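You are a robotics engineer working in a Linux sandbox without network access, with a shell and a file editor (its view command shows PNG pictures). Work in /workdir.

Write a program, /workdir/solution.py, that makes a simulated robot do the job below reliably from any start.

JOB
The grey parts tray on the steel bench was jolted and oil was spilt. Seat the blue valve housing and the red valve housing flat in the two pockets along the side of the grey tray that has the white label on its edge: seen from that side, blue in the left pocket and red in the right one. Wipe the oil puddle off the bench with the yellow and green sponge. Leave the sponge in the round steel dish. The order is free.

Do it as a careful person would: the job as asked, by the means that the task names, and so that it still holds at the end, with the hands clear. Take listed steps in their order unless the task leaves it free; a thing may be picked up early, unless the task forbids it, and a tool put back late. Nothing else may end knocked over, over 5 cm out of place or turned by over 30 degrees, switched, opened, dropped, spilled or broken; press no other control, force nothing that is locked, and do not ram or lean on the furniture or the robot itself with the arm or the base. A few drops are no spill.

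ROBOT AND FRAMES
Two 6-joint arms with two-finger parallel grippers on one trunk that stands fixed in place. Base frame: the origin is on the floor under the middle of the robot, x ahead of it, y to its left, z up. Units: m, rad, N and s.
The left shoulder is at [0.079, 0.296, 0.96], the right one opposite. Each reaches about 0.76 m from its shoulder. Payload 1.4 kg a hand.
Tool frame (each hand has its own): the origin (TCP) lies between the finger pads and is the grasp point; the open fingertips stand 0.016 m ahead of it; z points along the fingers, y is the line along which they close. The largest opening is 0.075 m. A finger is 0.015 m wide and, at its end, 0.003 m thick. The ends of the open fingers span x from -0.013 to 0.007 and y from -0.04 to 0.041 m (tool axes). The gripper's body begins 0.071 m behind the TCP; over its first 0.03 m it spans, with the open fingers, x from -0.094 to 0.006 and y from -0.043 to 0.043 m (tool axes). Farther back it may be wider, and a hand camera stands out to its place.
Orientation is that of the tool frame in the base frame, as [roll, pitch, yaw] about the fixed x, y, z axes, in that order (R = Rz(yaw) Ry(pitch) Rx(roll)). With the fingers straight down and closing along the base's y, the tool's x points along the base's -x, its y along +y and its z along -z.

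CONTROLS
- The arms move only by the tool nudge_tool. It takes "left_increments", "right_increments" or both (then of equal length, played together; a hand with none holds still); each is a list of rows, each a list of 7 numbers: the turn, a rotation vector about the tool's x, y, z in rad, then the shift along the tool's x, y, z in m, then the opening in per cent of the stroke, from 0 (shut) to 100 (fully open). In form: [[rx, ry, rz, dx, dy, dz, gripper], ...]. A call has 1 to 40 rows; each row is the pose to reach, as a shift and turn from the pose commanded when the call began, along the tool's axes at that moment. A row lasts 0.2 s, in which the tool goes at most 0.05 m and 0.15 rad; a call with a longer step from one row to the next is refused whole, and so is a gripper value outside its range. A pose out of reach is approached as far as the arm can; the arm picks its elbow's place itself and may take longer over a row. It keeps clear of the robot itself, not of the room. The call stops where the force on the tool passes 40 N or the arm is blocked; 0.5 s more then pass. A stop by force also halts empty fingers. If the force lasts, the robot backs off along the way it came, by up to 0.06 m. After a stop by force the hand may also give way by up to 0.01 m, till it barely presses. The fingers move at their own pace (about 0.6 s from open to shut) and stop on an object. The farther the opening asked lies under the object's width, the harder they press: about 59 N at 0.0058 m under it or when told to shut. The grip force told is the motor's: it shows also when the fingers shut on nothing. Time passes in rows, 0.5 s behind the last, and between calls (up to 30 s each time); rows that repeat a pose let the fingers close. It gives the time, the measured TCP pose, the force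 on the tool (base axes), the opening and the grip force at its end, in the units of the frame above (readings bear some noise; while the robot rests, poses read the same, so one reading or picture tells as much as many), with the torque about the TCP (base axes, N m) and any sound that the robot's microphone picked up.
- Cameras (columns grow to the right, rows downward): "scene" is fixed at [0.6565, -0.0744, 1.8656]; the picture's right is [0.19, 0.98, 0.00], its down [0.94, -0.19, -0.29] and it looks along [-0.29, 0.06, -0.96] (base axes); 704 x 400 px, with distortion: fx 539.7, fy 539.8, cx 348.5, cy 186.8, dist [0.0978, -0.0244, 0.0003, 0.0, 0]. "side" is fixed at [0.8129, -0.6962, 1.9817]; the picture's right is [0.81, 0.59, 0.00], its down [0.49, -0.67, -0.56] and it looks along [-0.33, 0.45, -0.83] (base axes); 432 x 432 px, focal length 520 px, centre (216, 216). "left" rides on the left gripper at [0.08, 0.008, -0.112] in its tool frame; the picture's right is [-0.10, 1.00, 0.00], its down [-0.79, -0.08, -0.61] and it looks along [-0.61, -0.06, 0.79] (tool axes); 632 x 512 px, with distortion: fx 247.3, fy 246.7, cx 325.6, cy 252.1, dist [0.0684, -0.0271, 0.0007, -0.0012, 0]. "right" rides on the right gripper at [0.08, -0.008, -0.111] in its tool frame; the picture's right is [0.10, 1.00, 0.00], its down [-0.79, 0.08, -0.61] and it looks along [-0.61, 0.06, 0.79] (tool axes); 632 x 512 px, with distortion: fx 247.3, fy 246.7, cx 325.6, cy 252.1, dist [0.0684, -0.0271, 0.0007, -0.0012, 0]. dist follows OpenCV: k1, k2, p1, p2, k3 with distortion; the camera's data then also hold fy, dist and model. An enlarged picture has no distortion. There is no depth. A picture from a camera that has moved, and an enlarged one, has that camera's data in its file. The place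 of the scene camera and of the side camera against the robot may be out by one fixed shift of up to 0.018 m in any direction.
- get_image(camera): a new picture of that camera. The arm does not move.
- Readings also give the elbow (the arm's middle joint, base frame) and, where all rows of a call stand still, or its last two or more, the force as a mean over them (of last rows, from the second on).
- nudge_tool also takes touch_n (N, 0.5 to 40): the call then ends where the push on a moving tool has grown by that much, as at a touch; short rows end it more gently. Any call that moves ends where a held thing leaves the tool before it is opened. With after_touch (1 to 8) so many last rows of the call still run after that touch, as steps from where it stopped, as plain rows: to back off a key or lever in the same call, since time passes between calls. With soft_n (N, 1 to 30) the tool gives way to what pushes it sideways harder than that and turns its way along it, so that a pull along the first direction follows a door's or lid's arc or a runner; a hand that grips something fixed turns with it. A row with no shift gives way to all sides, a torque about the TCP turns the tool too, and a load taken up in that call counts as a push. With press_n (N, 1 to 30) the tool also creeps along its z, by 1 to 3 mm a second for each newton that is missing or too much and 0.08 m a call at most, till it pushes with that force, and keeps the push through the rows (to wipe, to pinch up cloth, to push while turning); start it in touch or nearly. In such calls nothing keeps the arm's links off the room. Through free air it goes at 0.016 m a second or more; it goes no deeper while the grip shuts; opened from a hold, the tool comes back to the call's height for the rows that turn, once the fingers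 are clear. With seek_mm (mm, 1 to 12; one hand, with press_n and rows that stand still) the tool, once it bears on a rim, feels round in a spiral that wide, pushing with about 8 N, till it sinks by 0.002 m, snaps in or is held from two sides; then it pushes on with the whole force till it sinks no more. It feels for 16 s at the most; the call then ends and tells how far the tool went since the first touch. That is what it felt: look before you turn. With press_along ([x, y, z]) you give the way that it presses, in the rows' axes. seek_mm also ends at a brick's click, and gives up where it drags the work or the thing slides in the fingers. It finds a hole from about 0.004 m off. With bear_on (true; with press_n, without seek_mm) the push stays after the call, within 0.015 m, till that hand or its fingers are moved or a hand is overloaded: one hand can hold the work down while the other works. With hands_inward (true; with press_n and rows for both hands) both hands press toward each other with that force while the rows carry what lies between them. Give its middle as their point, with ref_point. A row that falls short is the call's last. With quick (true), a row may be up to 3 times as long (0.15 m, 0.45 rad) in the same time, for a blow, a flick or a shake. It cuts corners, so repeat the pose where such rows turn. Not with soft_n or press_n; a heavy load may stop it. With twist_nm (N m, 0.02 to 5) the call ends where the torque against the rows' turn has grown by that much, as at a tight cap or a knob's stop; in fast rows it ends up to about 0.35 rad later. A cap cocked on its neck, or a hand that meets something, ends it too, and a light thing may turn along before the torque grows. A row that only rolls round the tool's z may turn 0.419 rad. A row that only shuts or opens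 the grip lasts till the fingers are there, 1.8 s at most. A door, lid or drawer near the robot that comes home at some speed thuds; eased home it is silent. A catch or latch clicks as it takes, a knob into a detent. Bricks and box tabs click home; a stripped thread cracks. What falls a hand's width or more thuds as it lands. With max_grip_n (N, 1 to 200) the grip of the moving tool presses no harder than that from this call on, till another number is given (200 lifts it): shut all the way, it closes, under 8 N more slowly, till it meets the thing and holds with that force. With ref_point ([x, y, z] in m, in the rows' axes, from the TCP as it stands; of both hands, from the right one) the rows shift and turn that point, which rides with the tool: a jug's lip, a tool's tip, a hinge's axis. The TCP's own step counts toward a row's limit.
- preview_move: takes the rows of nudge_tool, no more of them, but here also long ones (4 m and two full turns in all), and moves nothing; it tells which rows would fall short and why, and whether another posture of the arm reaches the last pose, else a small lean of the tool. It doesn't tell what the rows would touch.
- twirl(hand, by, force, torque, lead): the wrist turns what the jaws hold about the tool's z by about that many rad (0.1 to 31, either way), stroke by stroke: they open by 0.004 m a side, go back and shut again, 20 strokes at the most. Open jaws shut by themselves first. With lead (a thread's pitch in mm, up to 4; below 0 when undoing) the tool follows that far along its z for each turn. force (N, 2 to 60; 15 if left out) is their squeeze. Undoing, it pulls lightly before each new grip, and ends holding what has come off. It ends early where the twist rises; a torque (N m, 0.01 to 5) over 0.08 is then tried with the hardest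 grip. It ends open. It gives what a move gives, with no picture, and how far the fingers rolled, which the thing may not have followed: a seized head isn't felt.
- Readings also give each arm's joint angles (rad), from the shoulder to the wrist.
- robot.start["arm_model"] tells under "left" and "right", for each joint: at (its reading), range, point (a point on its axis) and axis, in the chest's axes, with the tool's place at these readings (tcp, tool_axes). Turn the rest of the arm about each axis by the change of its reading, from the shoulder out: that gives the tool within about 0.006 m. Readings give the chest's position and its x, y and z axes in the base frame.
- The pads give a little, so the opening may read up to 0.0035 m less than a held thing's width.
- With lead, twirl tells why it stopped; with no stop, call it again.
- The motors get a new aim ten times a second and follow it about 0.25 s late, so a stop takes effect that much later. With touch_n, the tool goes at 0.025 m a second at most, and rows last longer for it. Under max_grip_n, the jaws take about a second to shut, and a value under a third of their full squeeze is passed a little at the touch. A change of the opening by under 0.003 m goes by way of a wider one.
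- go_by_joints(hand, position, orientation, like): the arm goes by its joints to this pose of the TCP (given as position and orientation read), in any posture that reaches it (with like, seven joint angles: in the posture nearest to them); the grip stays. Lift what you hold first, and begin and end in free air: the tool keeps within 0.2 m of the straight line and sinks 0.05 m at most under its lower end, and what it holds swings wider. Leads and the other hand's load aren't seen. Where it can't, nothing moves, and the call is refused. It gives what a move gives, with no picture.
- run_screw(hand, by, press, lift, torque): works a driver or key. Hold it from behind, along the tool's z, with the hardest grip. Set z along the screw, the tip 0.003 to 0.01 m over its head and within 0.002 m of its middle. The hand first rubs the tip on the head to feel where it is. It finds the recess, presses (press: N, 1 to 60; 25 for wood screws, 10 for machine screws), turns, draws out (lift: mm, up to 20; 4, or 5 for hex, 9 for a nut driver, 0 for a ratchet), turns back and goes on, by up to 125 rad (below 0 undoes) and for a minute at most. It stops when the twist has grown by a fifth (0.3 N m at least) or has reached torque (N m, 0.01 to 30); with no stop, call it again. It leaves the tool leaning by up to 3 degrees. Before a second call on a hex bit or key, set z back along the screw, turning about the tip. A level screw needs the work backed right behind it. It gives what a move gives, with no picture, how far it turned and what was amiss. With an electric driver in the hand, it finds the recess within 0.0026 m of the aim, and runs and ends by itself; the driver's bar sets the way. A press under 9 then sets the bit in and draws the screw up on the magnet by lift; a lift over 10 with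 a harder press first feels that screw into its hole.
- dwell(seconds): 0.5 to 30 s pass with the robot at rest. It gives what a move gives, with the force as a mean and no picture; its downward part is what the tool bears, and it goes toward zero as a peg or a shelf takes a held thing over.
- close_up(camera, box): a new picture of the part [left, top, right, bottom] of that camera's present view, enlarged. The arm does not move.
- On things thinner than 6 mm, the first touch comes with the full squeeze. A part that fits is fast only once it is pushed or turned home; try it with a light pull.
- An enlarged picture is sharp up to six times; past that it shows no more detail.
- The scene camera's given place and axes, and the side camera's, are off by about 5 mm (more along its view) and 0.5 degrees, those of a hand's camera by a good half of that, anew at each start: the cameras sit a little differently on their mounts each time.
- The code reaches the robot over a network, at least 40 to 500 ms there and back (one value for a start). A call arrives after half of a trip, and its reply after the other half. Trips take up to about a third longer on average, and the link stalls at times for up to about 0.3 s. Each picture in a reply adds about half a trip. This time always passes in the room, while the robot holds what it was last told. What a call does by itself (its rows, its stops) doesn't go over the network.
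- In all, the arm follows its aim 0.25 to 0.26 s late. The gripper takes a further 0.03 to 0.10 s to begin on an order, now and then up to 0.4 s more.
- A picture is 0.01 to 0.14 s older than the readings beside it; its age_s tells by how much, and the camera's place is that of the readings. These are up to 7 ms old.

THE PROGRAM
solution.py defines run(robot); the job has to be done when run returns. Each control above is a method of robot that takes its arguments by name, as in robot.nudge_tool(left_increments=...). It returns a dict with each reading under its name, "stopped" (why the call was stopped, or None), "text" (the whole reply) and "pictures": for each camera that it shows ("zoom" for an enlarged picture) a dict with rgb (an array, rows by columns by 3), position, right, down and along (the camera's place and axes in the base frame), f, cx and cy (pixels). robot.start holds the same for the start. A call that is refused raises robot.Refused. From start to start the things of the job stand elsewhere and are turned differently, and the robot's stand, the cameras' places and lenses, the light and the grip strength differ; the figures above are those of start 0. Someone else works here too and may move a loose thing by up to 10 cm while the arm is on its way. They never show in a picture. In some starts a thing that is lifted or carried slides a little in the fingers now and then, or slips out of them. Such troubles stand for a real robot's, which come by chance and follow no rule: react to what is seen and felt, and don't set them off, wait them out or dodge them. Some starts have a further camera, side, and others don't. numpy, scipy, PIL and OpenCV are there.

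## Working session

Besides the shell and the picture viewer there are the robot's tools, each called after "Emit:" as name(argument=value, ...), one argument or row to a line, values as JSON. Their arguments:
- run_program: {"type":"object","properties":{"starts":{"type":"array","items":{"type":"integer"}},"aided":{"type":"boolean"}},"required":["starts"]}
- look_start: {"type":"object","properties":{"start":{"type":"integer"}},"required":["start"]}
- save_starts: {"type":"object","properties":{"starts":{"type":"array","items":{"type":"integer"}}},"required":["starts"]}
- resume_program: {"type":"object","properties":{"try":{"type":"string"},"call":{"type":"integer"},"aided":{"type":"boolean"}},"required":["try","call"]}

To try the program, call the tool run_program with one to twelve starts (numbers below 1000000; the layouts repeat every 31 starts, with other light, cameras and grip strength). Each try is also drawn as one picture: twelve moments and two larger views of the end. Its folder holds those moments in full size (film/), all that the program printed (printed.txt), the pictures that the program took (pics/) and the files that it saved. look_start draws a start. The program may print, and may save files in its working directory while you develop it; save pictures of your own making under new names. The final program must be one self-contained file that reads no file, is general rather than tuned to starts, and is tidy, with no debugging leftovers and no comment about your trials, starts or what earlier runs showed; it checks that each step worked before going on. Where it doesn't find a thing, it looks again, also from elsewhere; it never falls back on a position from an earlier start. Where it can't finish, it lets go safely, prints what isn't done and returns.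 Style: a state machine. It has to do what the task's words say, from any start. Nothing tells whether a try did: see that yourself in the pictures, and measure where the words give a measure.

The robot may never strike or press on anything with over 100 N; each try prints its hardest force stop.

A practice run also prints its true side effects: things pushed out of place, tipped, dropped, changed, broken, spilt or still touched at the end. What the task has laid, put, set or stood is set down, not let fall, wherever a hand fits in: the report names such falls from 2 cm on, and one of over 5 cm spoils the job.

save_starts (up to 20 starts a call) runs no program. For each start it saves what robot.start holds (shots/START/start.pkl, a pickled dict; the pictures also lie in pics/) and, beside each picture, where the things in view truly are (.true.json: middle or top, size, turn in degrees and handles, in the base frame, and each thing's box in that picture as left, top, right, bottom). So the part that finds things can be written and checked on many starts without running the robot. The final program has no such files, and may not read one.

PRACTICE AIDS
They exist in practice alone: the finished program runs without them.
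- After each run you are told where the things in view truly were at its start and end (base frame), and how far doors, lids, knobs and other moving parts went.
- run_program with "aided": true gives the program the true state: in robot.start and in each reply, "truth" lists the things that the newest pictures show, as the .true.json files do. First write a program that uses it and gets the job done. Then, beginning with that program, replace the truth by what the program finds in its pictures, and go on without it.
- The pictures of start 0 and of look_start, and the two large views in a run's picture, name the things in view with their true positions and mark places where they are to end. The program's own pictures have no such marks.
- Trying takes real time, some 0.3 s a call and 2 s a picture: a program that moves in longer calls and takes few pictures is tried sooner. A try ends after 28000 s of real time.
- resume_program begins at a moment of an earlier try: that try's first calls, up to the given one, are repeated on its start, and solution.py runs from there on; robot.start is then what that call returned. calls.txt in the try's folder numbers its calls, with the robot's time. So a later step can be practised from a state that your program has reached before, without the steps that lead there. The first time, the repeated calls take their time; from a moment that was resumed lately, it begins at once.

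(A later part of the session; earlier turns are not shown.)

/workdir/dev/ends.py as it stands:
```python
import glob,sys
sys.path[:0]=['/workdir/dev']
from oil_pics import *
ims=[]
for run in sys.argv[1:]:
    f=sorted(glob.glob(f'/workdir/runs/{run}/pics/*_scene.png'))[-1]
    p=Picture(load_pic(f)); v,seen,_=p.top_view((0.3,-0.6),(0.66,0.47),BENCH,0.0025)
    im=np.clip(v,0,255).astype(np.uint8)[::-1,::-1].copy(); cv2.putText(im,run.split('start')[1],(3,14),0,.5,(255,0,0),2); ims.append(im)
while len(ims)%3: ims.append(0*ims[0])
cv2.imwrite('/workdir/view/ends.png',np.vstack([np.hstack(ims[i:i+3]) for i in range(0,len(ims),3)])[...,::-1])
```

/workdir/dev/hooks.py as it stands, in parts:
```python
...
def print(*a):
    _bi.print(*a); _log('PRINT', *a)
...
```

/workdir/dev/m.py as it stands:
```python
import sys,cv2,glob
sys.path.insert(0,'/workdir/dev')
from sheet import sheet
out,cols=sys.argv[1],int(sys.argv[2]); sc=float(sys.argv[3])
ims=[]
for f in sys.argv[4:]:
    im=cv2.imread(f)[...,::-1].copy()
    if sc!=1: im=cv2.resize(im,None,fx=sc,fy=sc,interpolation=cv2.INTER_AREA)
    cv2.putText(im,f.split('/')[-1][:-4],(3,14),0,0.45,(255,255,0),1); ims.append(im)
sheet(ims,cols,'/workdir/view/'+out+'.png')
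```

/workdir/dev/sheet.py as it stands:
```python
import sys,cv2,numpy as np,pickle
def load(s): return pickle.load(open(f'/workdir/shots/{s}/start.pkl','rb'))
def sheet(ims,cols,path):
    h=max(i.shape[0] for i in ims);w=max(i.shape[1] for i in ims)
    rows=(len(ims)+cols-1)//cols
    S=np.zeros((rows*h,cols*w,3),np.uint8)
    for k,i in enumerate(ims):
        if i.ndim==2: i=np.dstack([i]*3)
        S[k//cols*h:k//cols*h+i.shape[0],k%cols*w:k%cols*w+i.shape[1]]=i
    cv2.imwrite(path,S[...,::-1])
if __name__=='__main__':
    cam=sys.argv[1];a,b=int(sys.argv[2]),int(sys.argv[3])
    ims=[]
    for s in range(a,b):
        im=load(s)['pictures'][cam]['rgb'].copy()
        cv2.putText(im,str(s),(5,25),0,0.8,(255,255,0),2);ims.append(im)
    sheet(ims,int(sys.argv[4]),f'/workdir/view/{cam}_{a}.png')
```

Emit:
run_program(
  starts=[192,193,194,195,196,197,199,200,201,203,204,206],
)

```text
start 192: the program ran to its end; ended at 219 s after 134 calls; force stops 0; side effects: none; picture: runs/044_start192/film.png
truly, at the start (base frame, m): valve housing middle [0.33, 0.14, 0.811], turned -107.0 degrees; grey tray first pocket top [0.424, 0.377, 0.808], turned -90.0 degrees; valve housing middle [0.529, 0.149, 0.811], turned 149.0 degrees; grey tray second pocket top [0.424, 0.283, 0.808], turned -90.0 degrees; sponge middle [0.404, 0.1, 0.816]; screw dish top [0.43, -0.299, 0.814], turned 87.0 degrees; valve housing middle [0.496, 0.283, 0.819], turned -90.0 degrees; part tray middle [0.46, 0.33, 0.808], turned -90.0 degrees; valve housing middle [0.496, 0.377, 0.819], turned -90.0 degrees; steel parts dish middle [0.43, -0.299, 0.821], turned 87.0 degrees; part tray middle [0.662, 0.15, 0.808], turned -92.0 degrees; dust plug middle [0.698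, 0.209, 0.835], turned -92.0 degrees; valve housing middle [0.7, 0.196, 0.819], turned -92.0 degrees; dust plug middle [0.695, 0.115, 0.835], turned -92.0 degrees; valve housing middle [0.696, 0.102, 0.819], turned -92.0 degrees; code reader middle [0.674, -0.149, 0.883], turned -160.0 degrees
truly, at the end (base frame, m): valve housing middle [0.422, 0.377, 0.819], turned -90.0 degrees; grey tray first pocket top [0.424, 0.377, 0.808], turned -90.0 degrees; valve housing middle [0.422, 0.282, 0.819], turned -90.0 degrees; grey tray second pocket top [0.424, 0.283, 0.808], turned -90.0 degrees; sponge middle [0.434, -0.298, 0.83]; screw dish top [0.43, -0.299, 0.814], turned 87.0 degrees; steel parts dish middle [0.43, -0.299, 0.821], turned 87.0 degrees; part tray middle [0.46, 0.33, 0.808], turned -90.0 degrees; valve housing middle [0.496, 0.377, 0.819], turned -90.0 degrees; valve housing middle [0.496, 0.283, 0.819], turned -90.0 degrees
truly, parts that move: cell lamp switch turns from 0 (shut) to 90 (open) degrees: 90 at the start, 90 to 90 on the way, 90 at the end; start button slides from 0 (shut) to 4 (open) mm: -0 at the start, -0 to -0 on the way, -0 at the end; reset button slides from 0 (shut) to 4 (open) mm: -0 at the start, -0 to -0 on the way, -0 at the end
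APPROACH: the left camera does not show the red housing
The job is done.

start 193: the program ran to its end; ended at 179 s after 123 calls; force stops 0; side effects: none; picture: runs/044_start193/film.png
truly, at the start (base frame, m): valve housing middle [0.434, 0.1, 0.811], turned 66.0 degrees; grey tray first pocket top [0.424, 0.327, 0.808], turned -90.0 degrees; valve housing middle [0.535, 0.114, 0.811], turned 177.0 degrees; grey tray second pocket top [0.424, 0.233, 0.808], turned -90.0 degrees; sponge middle [0.353, -0.011, 0.816]; screw dish top [0.432, -0.313, 0.814], turned 71.0 degrees; valve housing middle [0.496, 0.233, 0.819], turned -90.0 degrees; part tray middle [0.46, 0.28, 0.808], turned -90.0 degrees; steel parts dish middle [0.432, -0.313, 0.821], turned 71.0 degrees; valve housing middle [0.496, 0.327, 0.819], turned -90.0 degrees; code reader middle [0.674, -0.199, 0.883], turned -160.0 degrees; part tray middle [0.662, 0.1, 0.808], turned -92.0 degrees; dust plug middle [0.698, 0.159, 0.835], turned -92.0 degrees; dust plug middle [0.695, 0.065, 0.835], turned -92.0 degrees; valve housing middle [0.7, 0.146, 0.819], turned -92.0 degrees
truly, at the end (base frame, m): valve housing middle [0.425, 0.328, 0.819], turned -89.0 degrees; grey tray first pocket top [0.425, 0.327, 0.808], turned -89.0 degrees; valve housing middle [0.424, 0.232, 0.819], turned -89.0 degrees; grey tray second pocket top [0.426, 0.233, 0.808], turned -89.0 degrees; sponge middle [0.434, -0.313, 0.83]; screw dish top [0.432, -0.313, 0.814], turned 71.0 degrees; steel parts dish middle [0.432, -0.313, 0.821], turned 71.0 degrees; valve housing middle [0.497, 0.328, 0.819], turned -90.0 degrees; part tray middle [0.461, 0.28, 0.808], turned -89.0 degrees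; valve housing middle [0.498, 0.234, 0.819], turned -90.0 degrees; cell lamp switch middle [0.645, 0.482, 0.867], turned to 90.0 degrees (shut 0.0, open 90.0); tools drawer middle [0.484, -0.399, 0.647], slid to 0.0 (shut 0.0, open 0.4); start button middle [0.645, 0.532, 0.862], slid to -0.0 (shut 0.0, open 0.004); reset button middle [0.645, 0.578, 0.862], slid to -0.0 (shut 0.0, open 0.004)
truly, parts that move: cell lamp switch turns from 0 (shut) to 90 (open) degrees: 90 at the start, 90 to 90 on the way, 90 at the end; start button slides from 0 (shut) to 4 (open) mm: -0 at the start, -0 to -0 on the way, -0 at the end; tools drawer slides from 0 (shut) to 400 (open) mm: 0 at the start, 0 to 0 on the way, 0 at the end; reset button slides from 0 (shut) to 4 (open) mm: -0 at the start, -0 to -0 on the way, -0 at the end; spares drawer slides from 0 (shut) to 400 (open) mm: 0 at the start, 0 to 0 on the way, 0 at the end
The job is done.

start 194: the program ran to its end; ended at 198 s after 127 calls; force stops 0; side effects: none; picture: runs/044_start194/film.png
truly, at the start (base frame, m): valve housing middle [0.397, 0.137, 0.811], turned -7.0 degrees; grey tray first pocket top [0.474, 0.377, 0.808], turned -90.0 degrees; valve housing middle [0.592, 0.144, 0.811], turned 0.0 degrees; grey tray second pocket top [0.474, 0.283, 0.808], turned -90.0 degrees; sponge middle [0.435, 0.053, 0.816]; screw dish top [0.468, -0.318, 0.814], turned 172.0 degrees; valve housing middle [0.546, 0.283, 0.819], turned -90.0 degrees; part tray middle [0.51, 0.33, 0.808], turned -90.0 degrees; steel parts dish middle [0.468, -0.318, 0.821], turned 172.0 degrees; valve housing middle [0.546, 0.377, 0.819], turned -90.0 degrees
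truly, at the end (base frame, m): valve housing middle [0.477, 0.379, 0.819], turned -89.0 degrees; grey tray first pocket top [0.476, 0.377, 0.808], turned -89.0 degrees; valve housing middle [0.474, 0.284, 0.819], turned -90.0 degrees; grey tray second pocket top [0.477, 0.283, 0.808], turned -89.0 degrees; sponge middle [0.47, -0.318, 0.83]; screw dish top [0.468, -0.318, 0.814], turned 172.0 degrees; steel parts dish middle [0.468, -0.318, 0.821], turned 172.0 degrees; part tray middle [0.512, 0.33, 0.808], turned -89.0 degrees; valve housing middle [0.547, 0.377, 0.819], turned -89.0 degrees; valve housing middle [0.548, 0.283, 0.819], turned -90.0 degrees
truly, parts that move: cell lamp switch turns from 0 (shut) to 90 (open) degrees: 90 at the start, 90 to 90 on the way, 90 at the end; start button slides from 0 (shut) to 4 (open) mm: -0 at the start, -0 to -0 on the way, -0 at the end; tools drawer slides from 0 (shut) to 400 (open) mm: 0 at the start, 0 to 0 on the way, 0 at the end
The job is done.

start 195: the program ran to its end; ended at 226 s after 148 calls; force stops 0; side effects: none; picture: runs/044_start195/film.png
truly, at the start (base frame, m): valve housing middle [0.389, 0.164, 0.811], turned -161.0 degrees; grey tray first pocket top [0.474, 0.377, 0.808], turned -90.0 degrees; valve housing middle [0.536, 0.165, 0.811], turned 52.0 degrees; grey tray second pocket top [0.474, 0.283, 0.808], turned -90.0 degrees; sponge middle [0.569, 0.021, 0.816]; screw dish top [0.473, -0.367, 0.814], turned -8.0 degrees; part tray middle [0.51, 0.33, 0.808], turned -90.0 degrees; valve housing middle [0.546, 0.283, 0.819], turned -90.0 degrees; valve housing middle [0.546, 0.377, 0.819], turned -90.0 degrees; steel parts dish middle [0.473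, -0.367, 0.821], turned -8.0 degrees
truly, at the end (base frame, m): valve housing middle [0.473, 0.377, 0.819], turned -90.0 degrees; grey tray first pocket top [0.474, 0.377, 0.808], turned -90.0 degrees; valve housing middle [0.474, 0.282, 0.819], turned -90.0 degrees; grey tray second pocket top [0.474, 0.283, 0.808], turned -90.0 degrees; sponge middle [0.476, -0.367, 0.83]; screw dish top [0.473, -0.367, 0.814], turned -8.0 degrees; steel parts dish middle [0.473, -0.367, 0.821], turned -8.0 degrees; part tray middle [0.51, 0.33, 0.808], turned -90.0 degrees; valve housing middle [0.546, 0.377, 0.819], turned -90.0 degrees; valve housing middle [0.546, 0.283, 0.819], turned -90.0 degrees
truly, parts that move: cell lamp switch turns from 0 (shut) to 90 (open) degrees: 90 at the start, 90 to 90 on the way, 90 at the end; start button slides from 0 (shut) to 4 (open) mm: -0 at the start, -0 to -0 on the way, -0 at the end; reset button slides from 0 (shut) to 4 (open) mm: -0 at the start, -0 to -0 on the way, -0 at the end; test button slides from 0 (shut) to 4 (open) mm: -0 at the start, -0 to -0 on the way, -0 at the end; tools drawer slides from 0 (shut) to 400 (open) mm: 0 at the start, 0 to 0 on the way, 0 at the end; spares drawer slides from 0 (shut) to 400 (open) mm: 0 at the start, 0 to 0 on the way, 0 at the end
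The job is done.

start 196: the program ran to its end; ended at 211 s after 121 calls; force stops 0; side effects: none; picture: runs/044_start196/film.png
truly, at the start (base frame, m): valve housing middle [0.36, 0.062, 0.811], turned -15.0 degrees; grey tray first pocket top [0.424, 0.277, 0.808], turned -90.0 degrees; valve housing middle [0.509, 0.08, 0.811], turned 1.0 degrees; grey tray second pocket top [0.424, 0.183, 0.808], turned -90.0 degrees; sponge middle [0.38, -0.012, 0.816]; screw dish top [0.482, -0.359, 0.814], turned 58.0 degrees; valve housing middle [0.496, 0.183, 0.819], turned -90.0 degrees; part tray middle [0.46, 0.23, 0.808], turned -90.0 degrees; valve housing middle [0.496, 0.277, 0.819], turned -90.0 degrees; steel parts dish middle [0.482, -0.359, 0.821], turned 58.0 degrees; code reader middle [0.674, -0.249, 0.883], turned -160.0 degrees; part tray middle [0.662, 0.05, 0.808], turned -92.0 degrees; dust plug middle [0.698, 0.109, 0.835], turned -92.0 degrees; valve housing middle [0.7, 0.096, 0.819], turned -92.0 degrees; dust plug middle [0.695, 0.015, 0.835], turned -92.0 degrees; valve housing middle [0.696, 0.002, 0.819], turned -92.0 degrees
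truly, at the end (base frame, m): valve housing middle [0.425, 0.277, 0.819], turned -90.0 degrees; grey tray first pocket top [0.424, 0.277, 0.808], turned -90.0 degrees; valve housing middle [0.425, 0.183, 0.819], turned -90.0 degrees; grey tray second pocket top [0.424, 0.183, 0.808], turned -90.0 degrees; sponge middle [0.486, -0.36, 0.83]; screw dish top [0.482, -0.359, 0.814], turned 58.0 degrees; steel parts dish middle [0.482, -0.359, 0.821], turned 58.0 degrees; valve housing middle [0.496, 0.277, 0.819], turned -90.0 degrees; part tray middle [0.46, 0.23, 0.808], turned -90.0 degrees; tools drawer middle [0.483, -0.449, 0.647], slid to 0.0 (shut 0.0, open 0.4)
truly, parts that move: start button slides from 0 (shut) to 4 (open) mm: -0 at the start, -0 to -0 on the way, -0 at the end; cell lamp switch turns from 0 (shut) to 90 (open) degrees: 90 at the start, 90 to 90 on the way, 90 at the end; tools drawer slides from 0 (shut) to 400 (open) mm: 0 at the start, 0 to 0 on the way, 0 at the end; reset button slides from 0 (shut) to 4 (open) mm: -0 at the start, -0 to -0 on the way, -0 at the end; spares drawer slides from 0 (shut) to 400 (open) mm: 0 at the start, 0 to 0 on the way, 0 at the end; ultrasonic bath timer knob turns from 0 (shut) to 270 (open) degrees: 0 at the start, 0 to 0 on the way, 0 at the end
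The job is done.

start 197: the program ran to its end; ended at 215 s after 130 calls; force stops 0; side effects: none; picture: runs/044_start197/film.png
truly, at the start (base frame, m): valve housing middle [0.425, 0.069, 0.811], turned 59.0 degrees; grey tray first pocket top [0.424, 0.327, 0.808], turned -90.0 degrees; valve housing middle [0.519, 0.091, 0.811], turned 41.0 degrees; grey tray second pocket top [0.424, 0.233, 0.808], turned -90.0 degrees; sponge middle [0.502, -0.046, 0.816]; screw dish top [0.469, -0.423, 0.814], turned -34.0 degrees; valve housing middle [0.496, 0.233, 0.819], turned -90.0 degrees; part tray middle [0.46, 0.28, 0.808], turned -90.0 degrees; valve housing middle [0.496, 0.327, 0.819], turned -90.0 degrees; steel parts dish middle [0.469, -0.423, 0.821], turned -34.0 degrees; code reader middle [0.674, -0.199, 0.883], turned -160.0 degrees; part tray middle [0.662, 0.1, 0.808], turned -92.0 degrees; dust plug middle [0.698, 0.159, 0.835], turned -92.0 degrees; dust plug middle [0.695, 0.065, 0.835], turned -92.0 degrees; valve housing middle [0.7, 0.146, 0.819], turned -92.0 degrees; valve housing middle [0.696, 0.052, 0.819], turned -92.0 degrees
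truly, at the end (base frame, m): valve housing middle [0.424, 0.329, 0.819], turned -91.0 degrees; grey tray first pocket top [0.424, 0.327, 0.808], turned -90.0 degrees; valve housing middle [0.424, 0.233, 0.819], turned -90.0 degrees; grey tray second pocket top [0.424, 0.233, 0.808], turned -90.0 degrees; sponge middle [0.468, -0.422, 0.83]; screw dish top [0.469, -0.423, 0.814], turned -34.0 degrees; steel parts dish middle [0.469, -0.423, 0.821], turned -34.0 degrees; valve housing middle [0.496, 0.327, 0.819], turned -90.0 degrees; part tray middle [0.46, 0.28, 0.808], turned -90.0 degrees; valve housing middle [0.496, 0.233, 0.819], turned -90.0 degrees
truly, parts that move: cell lamp switch turns from 0 (shut) to 90 (open) degrees: 90 at the start, 90 to 90 on the way, 90 at the end; start button slides from 0 (shut) to 4 (open) mm: -0 at the start, -0 to -0 on the way, -0 at the end; tools drawer slides from 0 (shut) to 400 (open) mm: 0 at the start, 0 to 0 on the way, 0 at the end; reset button slides from 0 (shut) to 4 (open) mm: -0 at the start, -0 to -0 on the way, -0 at the end; shuttle switch turns from 0 (shut) to 90 (open) degrees: 0 at the start, 0 to 0 on the way, 0 at the end
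The job is done.

start 199: the program ran to its end; ended at 198 s after 139 calls; force stops 0; side effects: none; picture: runs/044_start199/film.png
truly, at the start (base frame, m): valve housing middle [0.405, 0.167, 0.811], turned -30.0 degrees; grey tray first pocket top [0.474, 0.377, 0.808], turned -90.0 degrees; valve housing middle [0.568, 0.157, 0.811], turned -30.0 degrees; grey tray second pocket top [0.474, 0.283, 0.808], turned -90.0 degrees; sponge middle [0.472, 0.049, 0.816]; screw dish top [0.432, -0.304, 0.814], turned 112.0 degrees; steel parts dish middle [0.432, -0.304, 0.821], turned 112.0 degrees; part tray middle [0.51, 0.33, 0.808], turned -90.0 degrees; valve housing middle [0.546, 0.377, 0.819], turned -90.0 degrees; valve housing middle [0.546, 0.283, 0.819], turned -90.0 degrees
truly, at the end (base frame, m): valve housing middle [0.477, 0.378, 0.819], turned -89.0 degrees; grey tray first pocket top [0.476, 0.377, 0.808], turned -89.0 degrees; valve housing middle [0.475, 0.284, 0.819], turned -89.0 degrees; grey tray second pocket top [0.477, 0.283, 0.808], turned -89.0 degrees; sponge middle [0.436, -0.303, 0.83]; screw dish top [0.432, -0.304, 0.814], turned 112.0 degrees; steel parts dish middle [0.432, -0.304, 0.821], turned 112.0 degrees; part tray middle [0.512, 0.33, 0.808], turned -89.0 degrees; valve housing middle [0.548, 0.377, 0.819], turned -89.0 degrees; valve housing middle [0.549, 0.283, 0.819], turned -90.0 degrees
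truly, parts that move: cell lamp switch turns from 0 (shut) to 90 (open) degrees: 90 at the start, 90 to 90 on the way, 90 at the end; start button slides from 0 (shut) to 4 (open) mm: -0 at the start, -0 to -0 on the way, -0 at the end; reset button slides from 0 (shut) to 4 (open) mm: -0 at the start, -0 to -0 on the way, -0 at the end; tools drawer slides from 0 (shut) to 400 (open) mm: 0 at the start, 0 to 0 on the way, 0 at the end; spares drawer slides from 0 (shut) to 400 (open) mm: 0 at the start, 0 to 0 on the way, 0 at the end
The job is done.

start 200: the program ran to its end; ended at 259 s after 163 calls; force stops 0; side effects: none; picture: runs/044_start200/film.png
truly, at the start (base frame, m): valve housing middle [0.391, 0.143, 0.811], turned 138.0 degrees; grey tray first pocket top [0.474, 0.377, 0.808], turned -90.0 degrees; valve housing middle [0.534, 0.146, 0.811], turned 25.0 degrees; grey tray second pocket top [0.474, 0.283, 0.808], turned -90.0 degrees; sponge middle [0.591, -0.068, 0.816]; screw dish top [0.445, -0.288, 0.814], turned 63.0 degrees; steel parts dish middle [0.445, -0.288, 0.821], turned 63.0 degrees; part tray middle [0.51, 0.33, 0.808], turned -90.0 degrees; valve housing middle [0.546, 0.377, 0.819], turned -90.0 degrees; valve housing middle [0.546, 0.283, 0.819], turned -90.0 degrees
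truly, at the end (base frame, m): valve housing middle [0.475, 0.377, 0.819], turned -90.0 degrees; grey tray first pocket top [0.474, 0.377, 0.808], turned -90.0 degrees; valve housing middle [0.475, 0.283, 0.819], turned -90.0 degrees; grey tray second pocket top [0.474, 0.283, 0.808], turned -90.0 degrees; sponge middle [0.45, -0.29, 0.83]; screw dish top [0.445, -0.288, 0.814], turned 63.0 degrees; steel parts dish middle [0.445, -0.288, 0.821], turned 63.0 degrees; part tray middle [0.51, 0.33, 0.808], turned -90.0 degrees; valve housing middle [0.546, 0.377, 0.819], turned -90.0 degrees; valve housing middle [0.546, 0.283, 0.819], turned -90.0 degrees
truly, parts that move: cell lamp switch turns from 0 (shut) to 90 (open) degrees: 90 at the start, 90 to 90 on the way, 90 at the end; start button slides from 0 (shut) to 4 (open) mm: -0 at the start, -0 to -0 on the way, -0 at the end; reset button slides from 0 (shut) to 4 (open) mm: -0 at the start, -0 to -0 on the way, -0 at the end; tools drawer slides from 0 (shut) to 400 (open) mm: 0 at the start, 0 to 0 on the way, 0 at the end; gauge plunger slides from 0 (shut) to 29 (open) mm: -0 at the start, -0 to -0 on the way, -0 at the end; test button slides from 0 (shut) to 4 (open) mm: -0 at the start, -0 to -0 on the way, -0 at the end; spares drawer slides from 0 (shut) to 400 (open) mm: 0 at the start, 0 to 0 on the way, 0 at the end
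APPROACH: the left camera does not show the blue housing
The job is done.

start 201: the program ran to its end; ended at 199 s after 109 calls; force stops 0; side effects: none; picture: runs/044_start201/film.png
truly, at the start (base frame, m): valve housing middle [0.356, 0.062, 0.811], turned 138.0 degrees; grey tray first pocket top [0.424, 0.277, 0.808], turned -90.0 degrees; valve housing middle [0.545, 0.029, 0.811], turned 57.0 degrees; grey tray second pocket top [0.424, 0.183, 0.808], turned -90.0 degrees; sponge middle [0.381, -0.05, 0.816]; screw dish top [0.413, -0.361, 0.814], turned -12.0 degrees; part tray middle [0.46, 0.23, 0.808], turned -90.0 degrees; valve housing middle [0.496, 0.183, 0.819], turned -90.0 degrees; valve housing middle [0.496, 0.277, 0.819], turned -90.0 degrees; steel parts dish middle [0.413, -0.361, 0.821], turned -12.0 degrees; code reader middle [0.674, -0.249, 0.883], turned -160.0 degrees; part tray middle [0.662, 0.05, 0.808], turned -92.0 degrees; dust plug middle [0.698, 0.109, 0.835], turned -92.0 degrees; valve housing middle [0.7, 0.096, 0.819], turned -92.0 degrees; dust plug middle [0.695, 0.015, 0.835], turned -92.0 degrees; valve housing middle [0.696, 0.002, 0.819], turned -92.0 degrees
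truly, at the end (base frame, m): valve housing middle [0.425, 0.278, 0.819], turned -90.0 degrees; grey tray first pocket top [0.424, 0.277, 0.808], turned -90.0 degrees; valve housing middle [0.425, 0.184, 0.819], turned 90.0 degrees; grey tray second pocket top [0.424, 0.183, 0.808], turned -90.0 degrees; sponge middle [0.414, -0.362, 0.83]; screw dish top [0.413, -0.361, 0.814], turned -12.0 degrees; steel parts dish middle [0.413, -0.361, 0.821], turned -12.0 degrees; valve housing middle [0.496, 0.277, 0.819], turned -90.0 degrees; part tray middle [0.46, 0.23, 0.808], turned -90.0 degrees
truly, parts that move: start button slides from 0 (shut) to 4 (open) mm: -0 at the start, -0 to -0 on the way, -0 at the end; cell lamp switch turns from 0 (shut) to 90 (open) degrees: 90 at the start, 90 to 90 on the way, 90 at the end; tools drawer slides from 0 (shut) to 400 (open) mm: 0 at the start, 0 to 0 on the way, 0 at the end; reset button slides from 0 (shut) to 4 (open) mm: -0 at the start, -0 to -0 on the way, -0 at the end; spares drawer slides from 0 (shut) to 400 (open) mm: 0 at the start, 0 to 0 on the way, 0 at the end
The job is done.

start 203: the program ran to its end; ended at 211 s after 121 calls; force stops 0; side effects: none; picture: runs/044_start203/film.png
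truly, at the start (base frame, m): valve housing middle [0.423, 0.114, 0.811], turned -89.0 degrees; grey tray first pocket top [0.424, 0.327, 0.808], turned -90.0 degrees; valve housing middle [0.53, 0.093, 0.811], turned -113.0 degrees; grey tray second pocket top [0.424, 0.233, 0.808], turned -90.0 degrees; sponge middle [0.434, -0.011, 0.816]; screw dish top [0.461, -0.376, 0.814], turned 52.0 degrees; part tray middle [0.46, 0.28, 0.808], turned -90.0 degrees; valve housing middle [0.496, 0.233, 0.819], turned -90.0 degrees; valve housing middle [0.496, 0.327, 0.819], turned -90.0 degrees; steel parts dish middle [0.461, -0.376, 0.821], turned 52.0 degrees; code reader middle [0.674, -0.199, 0.883], turned -160.0 degrees; part tray middle [0.662, 0.1, 0.808], turned -92.0 degrees; dust plug middle [0.698, 0.159, 0.835], turned -92.0 degrees
truly, at the end (base frame, m): valve housing middle [0.423, 0.326, 0.819], turned -90.0 degrees; grey tray first pocket top [0.424, 0.327, 0.808], turned -90.0 degrees; valve housing middle [0.424, 0.234, 0.819], turned -90.0 degrees; grey tray second pocket top [0.424, 0.233, 0.808], turned -90.0 degrees; sponge middle [0.463, -0.374, 0.83]; screw dish top [0.461, -0.376, 0.814], turned 52.0 degrees; steel parts dish middle [0.461, -0.376, 0.821], turned 52.0 degrees; valve housing middle [0.496, 0.327, 0.819], turned -90.0 degrees; part tray middle [0.46, 0.28, 0.808], turned -90.0 degrees; valve housing middle [0.496, 0.233, 0.819], turned -90.0 degrees; tools drawer middle [0.483, -0.399, 0.647], slid to 0.0 (shut 0.0, open 0.4)
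truly, parts that move: cell lamp switch turns from 0 (shut) to 90 (open) degrees: 90 at the start, 90 to 90 on the way, 90 at the end; tools drawer slides from 0 (shut) to 400 (open) mm: 0 at the start, 0 to 0 on the way, 0 at the end; start button slides from 0 (shut) to 4 (open) mm: -0 at the start, -0 to -0 on the way, -0 at the end; reset button slides from 0 (shut) to 4 (open) mm: -0 at the start, -0 to -0 on the way, -0 at the end; shuttle switch turns from 0 (shut) to 90 (open) degrees: 0 at the start, 0 to 0 on the way, 0 at the end; ultrasonic bath timer knob turns from 0 (shut) to 270 (open) degrees: 0 at the start, 0 to 0 on the way, 0 at the end; ultrasonic bath power button slides from 0 (shut) to 2 (open) mm: -0 at the start, -0 to -0 on the way, -0 at the end
The job is done.

start 204: the program ran to its end; ended at 317 s after 202 calls; force stops 0; side effects: none; picture: runs/044_start204/film.png
truly, at the start (base frame, m): valve housing middle [0.388, 0.166, 0.811], turned -161.0 degrees; grey tray first pocket top [0.474, 0.377, 0.808], turned -90.0 degrees; valve housing middle [0.564, 0.159, 0.811], turned -148.0 degrees; grey tray second pocket top [0.474, 0.283, 0.808], turned -90.0 degrees; sponge middle [0.48, 0.066, 0.816]; screw dish top [0.494, -0.341, 0.814], turned -62.0 degrees; part tray middle [0.51, 0.33, 0.808], turned -90.0 degrees; valve housing middle [0.546, 0.283, 0.819], turned -90.0 degrees; valve housing middle [0.546, 0.377, 0.819], turned -90.0 degrees; steel parts dish middle [0.494, -0.341, 0.821], turned -62.0 degrees
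truly, at the end (base frame, m): valve housing middle [0.475, 0.377, 0.819], turned -90.0 degrees; grey tray first pocket top [0.474, 0.377, 0.808], turned -90.0 degrees; valve housing middle [0.476, 0.283, 0.819], turned -90.0 degrees; grey tray second pocket top [0.474, 0.283, 0.808], turned -90.0 degrees; sponge middle [0.498, -0.343, 0.83]; screw dish top [0.494, -0.341, 0.814], turned -62.0 degrees; steel parts dish middle [0.494, -0.341, 0.821], turned -62.0 degrees; part tray middle [0.51, 0.33, 0.808], turned -90.0 degrees; valve housing middle [0.546, 0.377, 0.819], turned -90.0 degrees; valve housing middle [0.546, 0.283, 0.819], turned -90.0 degrees
truly, parts that move: cell lamp switch turns from 0 (shut) to 90 (open) degrees: 90 at the start, 90 to 90 on the way, 90 at the end; start button slides from 0 (shut) to 4 (open) mm: -0 at the start, -0 to -0 on the way, -0 at the end; reset button slides from 0 (shut) to 4 (open) mm: -0 at the start, -0 to -0 on the way, -0 at the end; tools drawer slides from 0 (shut) to 400 (open) mm: 0 at the start, 0 to 0 on the way, 0 at the end
APPROACH: the left camera does not show the blue housing
SEAT: the red housing is not in the fingers
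PICK: the left camera does not show the red housing
The job is done.

start 206: the program ran to its end; ended at 199 s after 137 calls; force stops 0; side effects: none; picture: runs/044_start206/film.png
truly, at the start (base frame, m): valve housing middle [0.341, 0.027, 0.811], turned 142.0 degrees; grey tray first pocket top [0.424, 0.277, 0.808], turned -90.0 degrees; valve housing middle [0.519, 0.068, 0.811], turned 3.0 degrees; grey tray second pocket top [0.424, 0.183, 0.808], turned -90.0 degrees; sponge middle [0.499, -0.061, 0.816]; screw dish top [0.392, -0.374, 0.814], turned -47.0 degrees; part tray middle [0.46, 0.23, 0.808], turned -90.0 degrees; valve housing middle [0.496, 0.183, 0.819], turned -90.0 degrees; valve housing middle [0.496, 0.277, 0.819], turned -90.0 degrees; steel parts dish middle [0.392, -0.374, 0.821], turned -47.0 degrees; code reader middle [0.674, -0.249, 0.883], turned -160.0 degrees; part tray middle [0.662, 0.05, 0.808], turned -92.0 degrees; dust plug middle [0.698, 0.109, 0.835], turned -92.0 degrees; valve housing middle [0.7, 0.096, 0.819], turned -92.0 degrees; dust plug middle [0.695, 0.015, 0.835], turned -92.0 degrees
truly, at the end (base frame, m): valve housing middle [0.424, 0.278, 0.819], turned -89.0 degrees; grey tray first pocket top [0.424, 0.277, 0.808], turned -90.0 degrees; valve housing middle [0.425, 0.184, 0.819], turned -90.0 degrees; grey tray second pocket top [0.424, 0.183, 0.808], turned -90.0 degrees; sponge middle [0.394, -0.375, 0.83]; screw dish top [0.392, -0.374, 0.814], turned -47.0 degrees; steel parts dish middle [0.392, -0.374, 0.821], turned -47.0 degrees; valve housing middle [0.496, 0.277, 0.819], turned -90.0 degrees; part tray middle [0.46, 0.23, 0.808], turned -90.0 degrees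; start button middle [0.645, 0.482, 0.862], slid to -0.0 (shut 0.0, open 0.004); cell lamp switch middle [0.645, 0.432, 0.867], turned to 90.0 degrees (shut 0.0, open 90.0); tools drawer middle [0.483, -0.449, 0.647], slid to 0.0 (shut 0.0, open 0.4); reset button middle [0.645, 0.528, 0.862], slid to -0.0 (shut 0.0, open 0.004); valve housing middle [0.496, 0.183, 0.819], turned -90.0 degrees; shuttle switch middle [0.645, 0.582, 0.867], turned to 0.0 degrees (shut 0.0, open 90.0); route card middle [0.64, -0.42, 0.801], turned -87.0 degrees
truly, parts that move: start button slides from 0 (shut) to 4 (open) mm: -0 at the start, -0 to -0 on the way, -0 at the end; cell lamp switch turns from 0 (shut) to 90 (open) degrees: 90 at the start, 90 to 90 on the way, 90 at the end; reset button slides from 0 (shut) to 4 (open) mm: -0 at the start, -0 to -0 on the way, -0 at the end; tools drawer slides from 0 (shut) to 400 (open) mm: 0 at the start, 0 to 0 on the way, 0 at the end; shuttle switch turns from 0 (shut) to 90 (open) degrees: 0 at the start, 0 to 0 on the way, 0 at the end; bench emergency stop slides from 0 (shut) to 7 (open) mm: 0 at the start, 0 to 0 on the way, 0 at the end; spares drawer slides from 0 (shut) to 400 (open) mm: 0 at the start, 0 to 0 on the way, 0 at the end
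The job is done.
```

```bash
cd /workdir && python3 dev/oil_clean.py $(ls runs | grep ^044_) && python3 dev/ends.py $(ls runs | grep ^044_) && cat runs/044_start204/calls.txt | awk '{printf "%s:%s:%s ", $1,$2,substr($4,1,1)}' | cut -c1-1500
```

```text
1:4.2:n 2:7.9:n 3:8.1:g 4:9.5:c 5:10.3:c 6:11.2:c 7:12.1:c 8:13.5:c 9:14.2:c 10:14.4:c 11:14.6:c 12:14.9:c 13:15.1:c 14:15.3:c 15:18.2:n 16:18.4:g 17:19.2:c 18:23.7:n 19:23.9:g 20:26.2:n 21:26.4:c 22:26.7:g 23:29.5:n 24:32.8:n 25:32.9:g 26:34.2:c 27:41.6:n 28:41.7:g 29:43.8:n 30:44.9:n 31:45.0:c 32:46.1:n 33:47.0:n 34:47.1:c 35:48.5:n 36:49.4:n 37:49.6:c 38:51.3:n 39:52.8:n 40:53.8:n 41:54.0:c 42:55.4:n 43:56.5:n 44:58.0:n 45:62.0:n 46:62.2:g 47:63.5:c 48:71.6:n 49:71.7:g 50:74.1:n 51:74.2:c 52:75.7:n 53:75.8:c 54:77.1:n 55:78.5:n 56:78.6:c 57:79.9:n 58:83.0:n 59:83.2:g 60:85.8:n 61:85.9:c 62:87.3:n 63:88.2:n 64:88.4:c 65:89.6:n 66:89.8:c 67:91.8:n 68:91.9:c 69:93.3:n 70:94.8:n 71:94.9:c 72:96.1:n 73:99.0:n 74:99.1:g 75:105.9:n 76:107.2:n 77:107.3:g 78:108.9:n 79:110.0:n 80:110.1:c 81:111.8:n 82:112.0:c 83:112.4:g 84:115.7:n 85:119.9:n 86:121.7:n 87:121.8:g 88:122.9:c 89:129.7:n 90:131.2:n 91:131.3:g 92:133.5:n 93:133.6:c 94:134.9:n 95:135.0:c 96:136.8:n 97:136.9:c 98:138.7:n 99:140.1:n 100:140.2:c 101:141.4:n 102:145.7:n 103:149.8:n 104:150.8:n 105:152.2:n 106:153.3:n 107:155.1:n 108:158.6:n 109:158.7:g 110:160.0:c 111:166.5:n 112:166.6:g 113:169.1:n 114:170.0:n 115:170.1:c 116:171.8:n 117:172.6:n 118:172.8:c 119:174.2:n 120:175.7:n 121:175.8:c 122:177.0:n 123:181.3:n 124:181.4:g 125:184.2:n 126:185.0:n 127:185.1:c 128:186.3:n 129:187.1:n 130:188.0:n 131:188.1:c 132:190.0:n 133:190.1:c 134:191.6:n 135:193.1:n 136:193.2:c 137:194.6:n 138:198.8:n 139:200.7:n 140:200.8:g 141:20
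```

View /workdir/view/oil2.png

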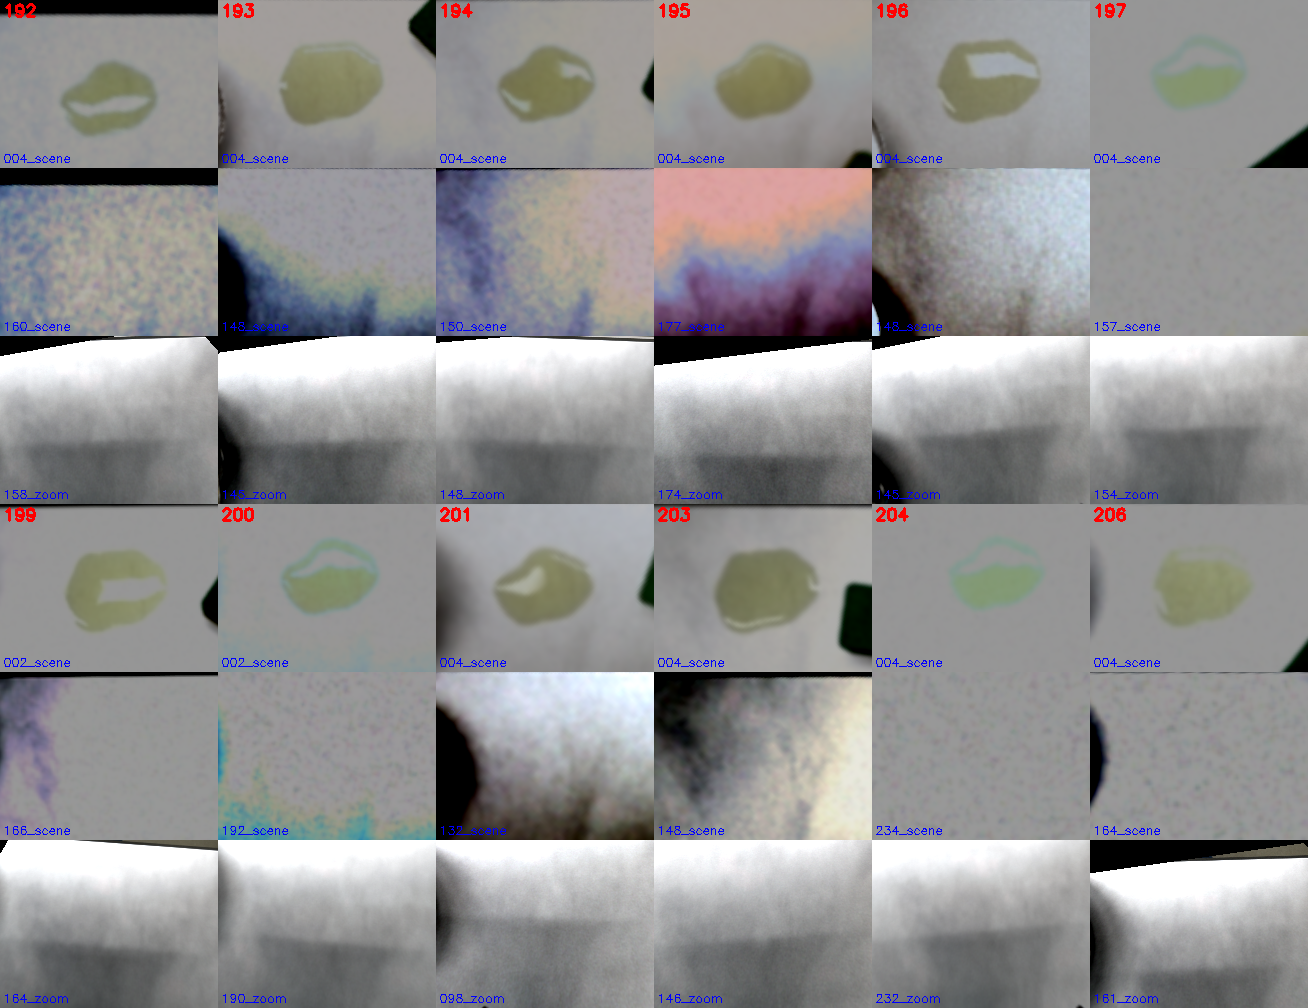

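View /workdir/view/ends.png

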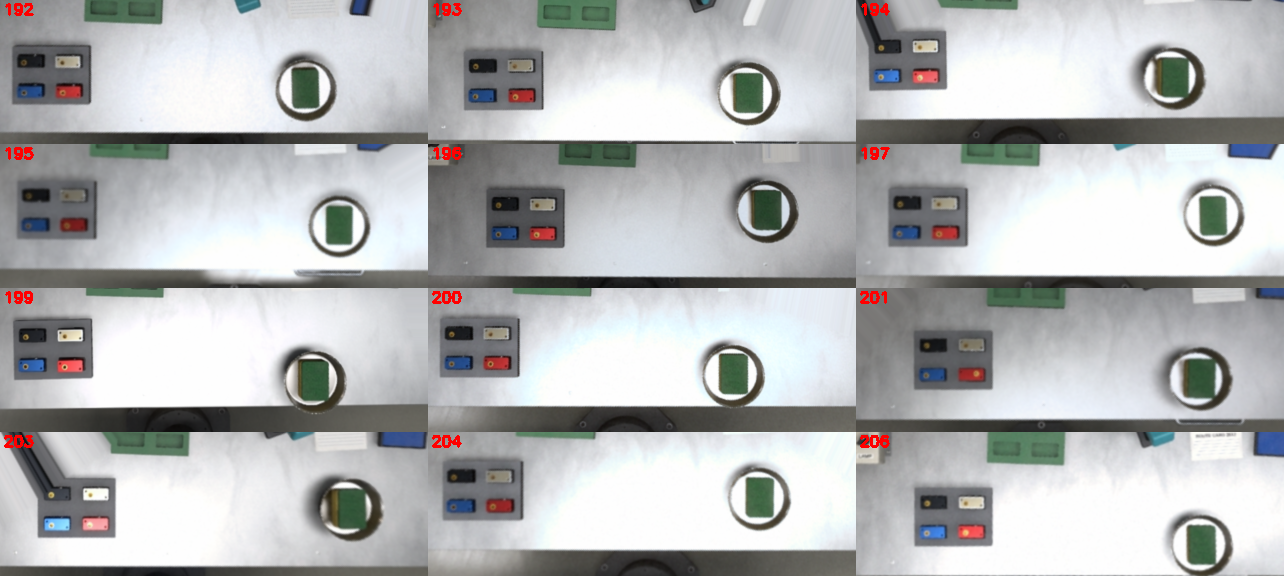

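```bash
cd /workdir && cat > dev/callpics.py <<'E'
import sys,glob
def pics(run):
    R=f'/workdir/runs/{run}/'; calls=[int(l.split()[0]) for l in open(R+'calls.txt') if 'get_image' in l or 'close_up' in l]
    P=[f for f in sorted(glob.glob(R+'pics/*.png')) if '/000_' not in f]; return dict(zip(calls,P))
if __name__=='__main__':
    m=pics(sys.argv[1]); print(' '.join(m[int(c)] for c in sys.argv[2:]))
E
python3 dev/m.py s204 4 0.5 $(python3 dev/callpics.py 044_start204 19 21 22 26 68 71 74 77 80 82 83 88 91 95 97 110); for s in 192 200; do awk '{printf "%s:%s ", $1,substr($4,1,1)}' runs/044_start$s/calls.txt | cut -c1-420; echo; done
```

```text
1:n 2:n 3:g 4:c 5:c 6:c 7:c 8:c 9:c 10:c 11:c 12:n 13:g 14:c 15:n 16:g 17:n 18:c 19:n 20:c 21:n 22:c 23:n 24:n 25:c 26:n 27:n 28:g 29:n 30:n 31:c 32:n 33:c 34:n 35:n 36:c 37:n 38:n 39:g 40:n 41:g 42:n 43:c 44:g 45:n 46:n 47:g 48:c 49:n 50:g 51:n 52:c 53:n 54:n 55:c 56:n 57:c 58:n 59:n 60:n 61:c 62:n 63:n 64:n 65:n 66:g 67:n 68:n 69:c 70:n 71:c 72:n 73:n 74:c 75:n 76:n 77:g 78:n 79:n 80:g 81:n 82:c 83:n 84:n 85:n 86:c

1:n 2:g 3:c 4:c 5:c 6:c 7:c 8:c 9:n 10:g 11:c 12:n 13:g 14:n 15:c 16:g 17:n 18:n 19:g 20:c 21:n 22:g 23:n 24:n 25:c 26:n 27:n 28:c 29:n 30:n 31:c 32:n 33:n 34:n 35:g 36:n 37:c 38:n 39:c 40:n 41:n 42:c 43:n 44:c 45:n 46:n 47:c 48:n 49:n 50:n 51:g 52:n 53:g 54:n 55:c 56:n 57:c 58:n 59:n 60:c 61:n 62:n 63:n 64:n 65:g 66:n 67:c 68:n 69:n 70:c 71:n 72:c 73:n 74:n 75:n 76:c 77:n 78:c 79:n 80:n 81:c 82:n 83:n 84:g 85:n 86:n
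```

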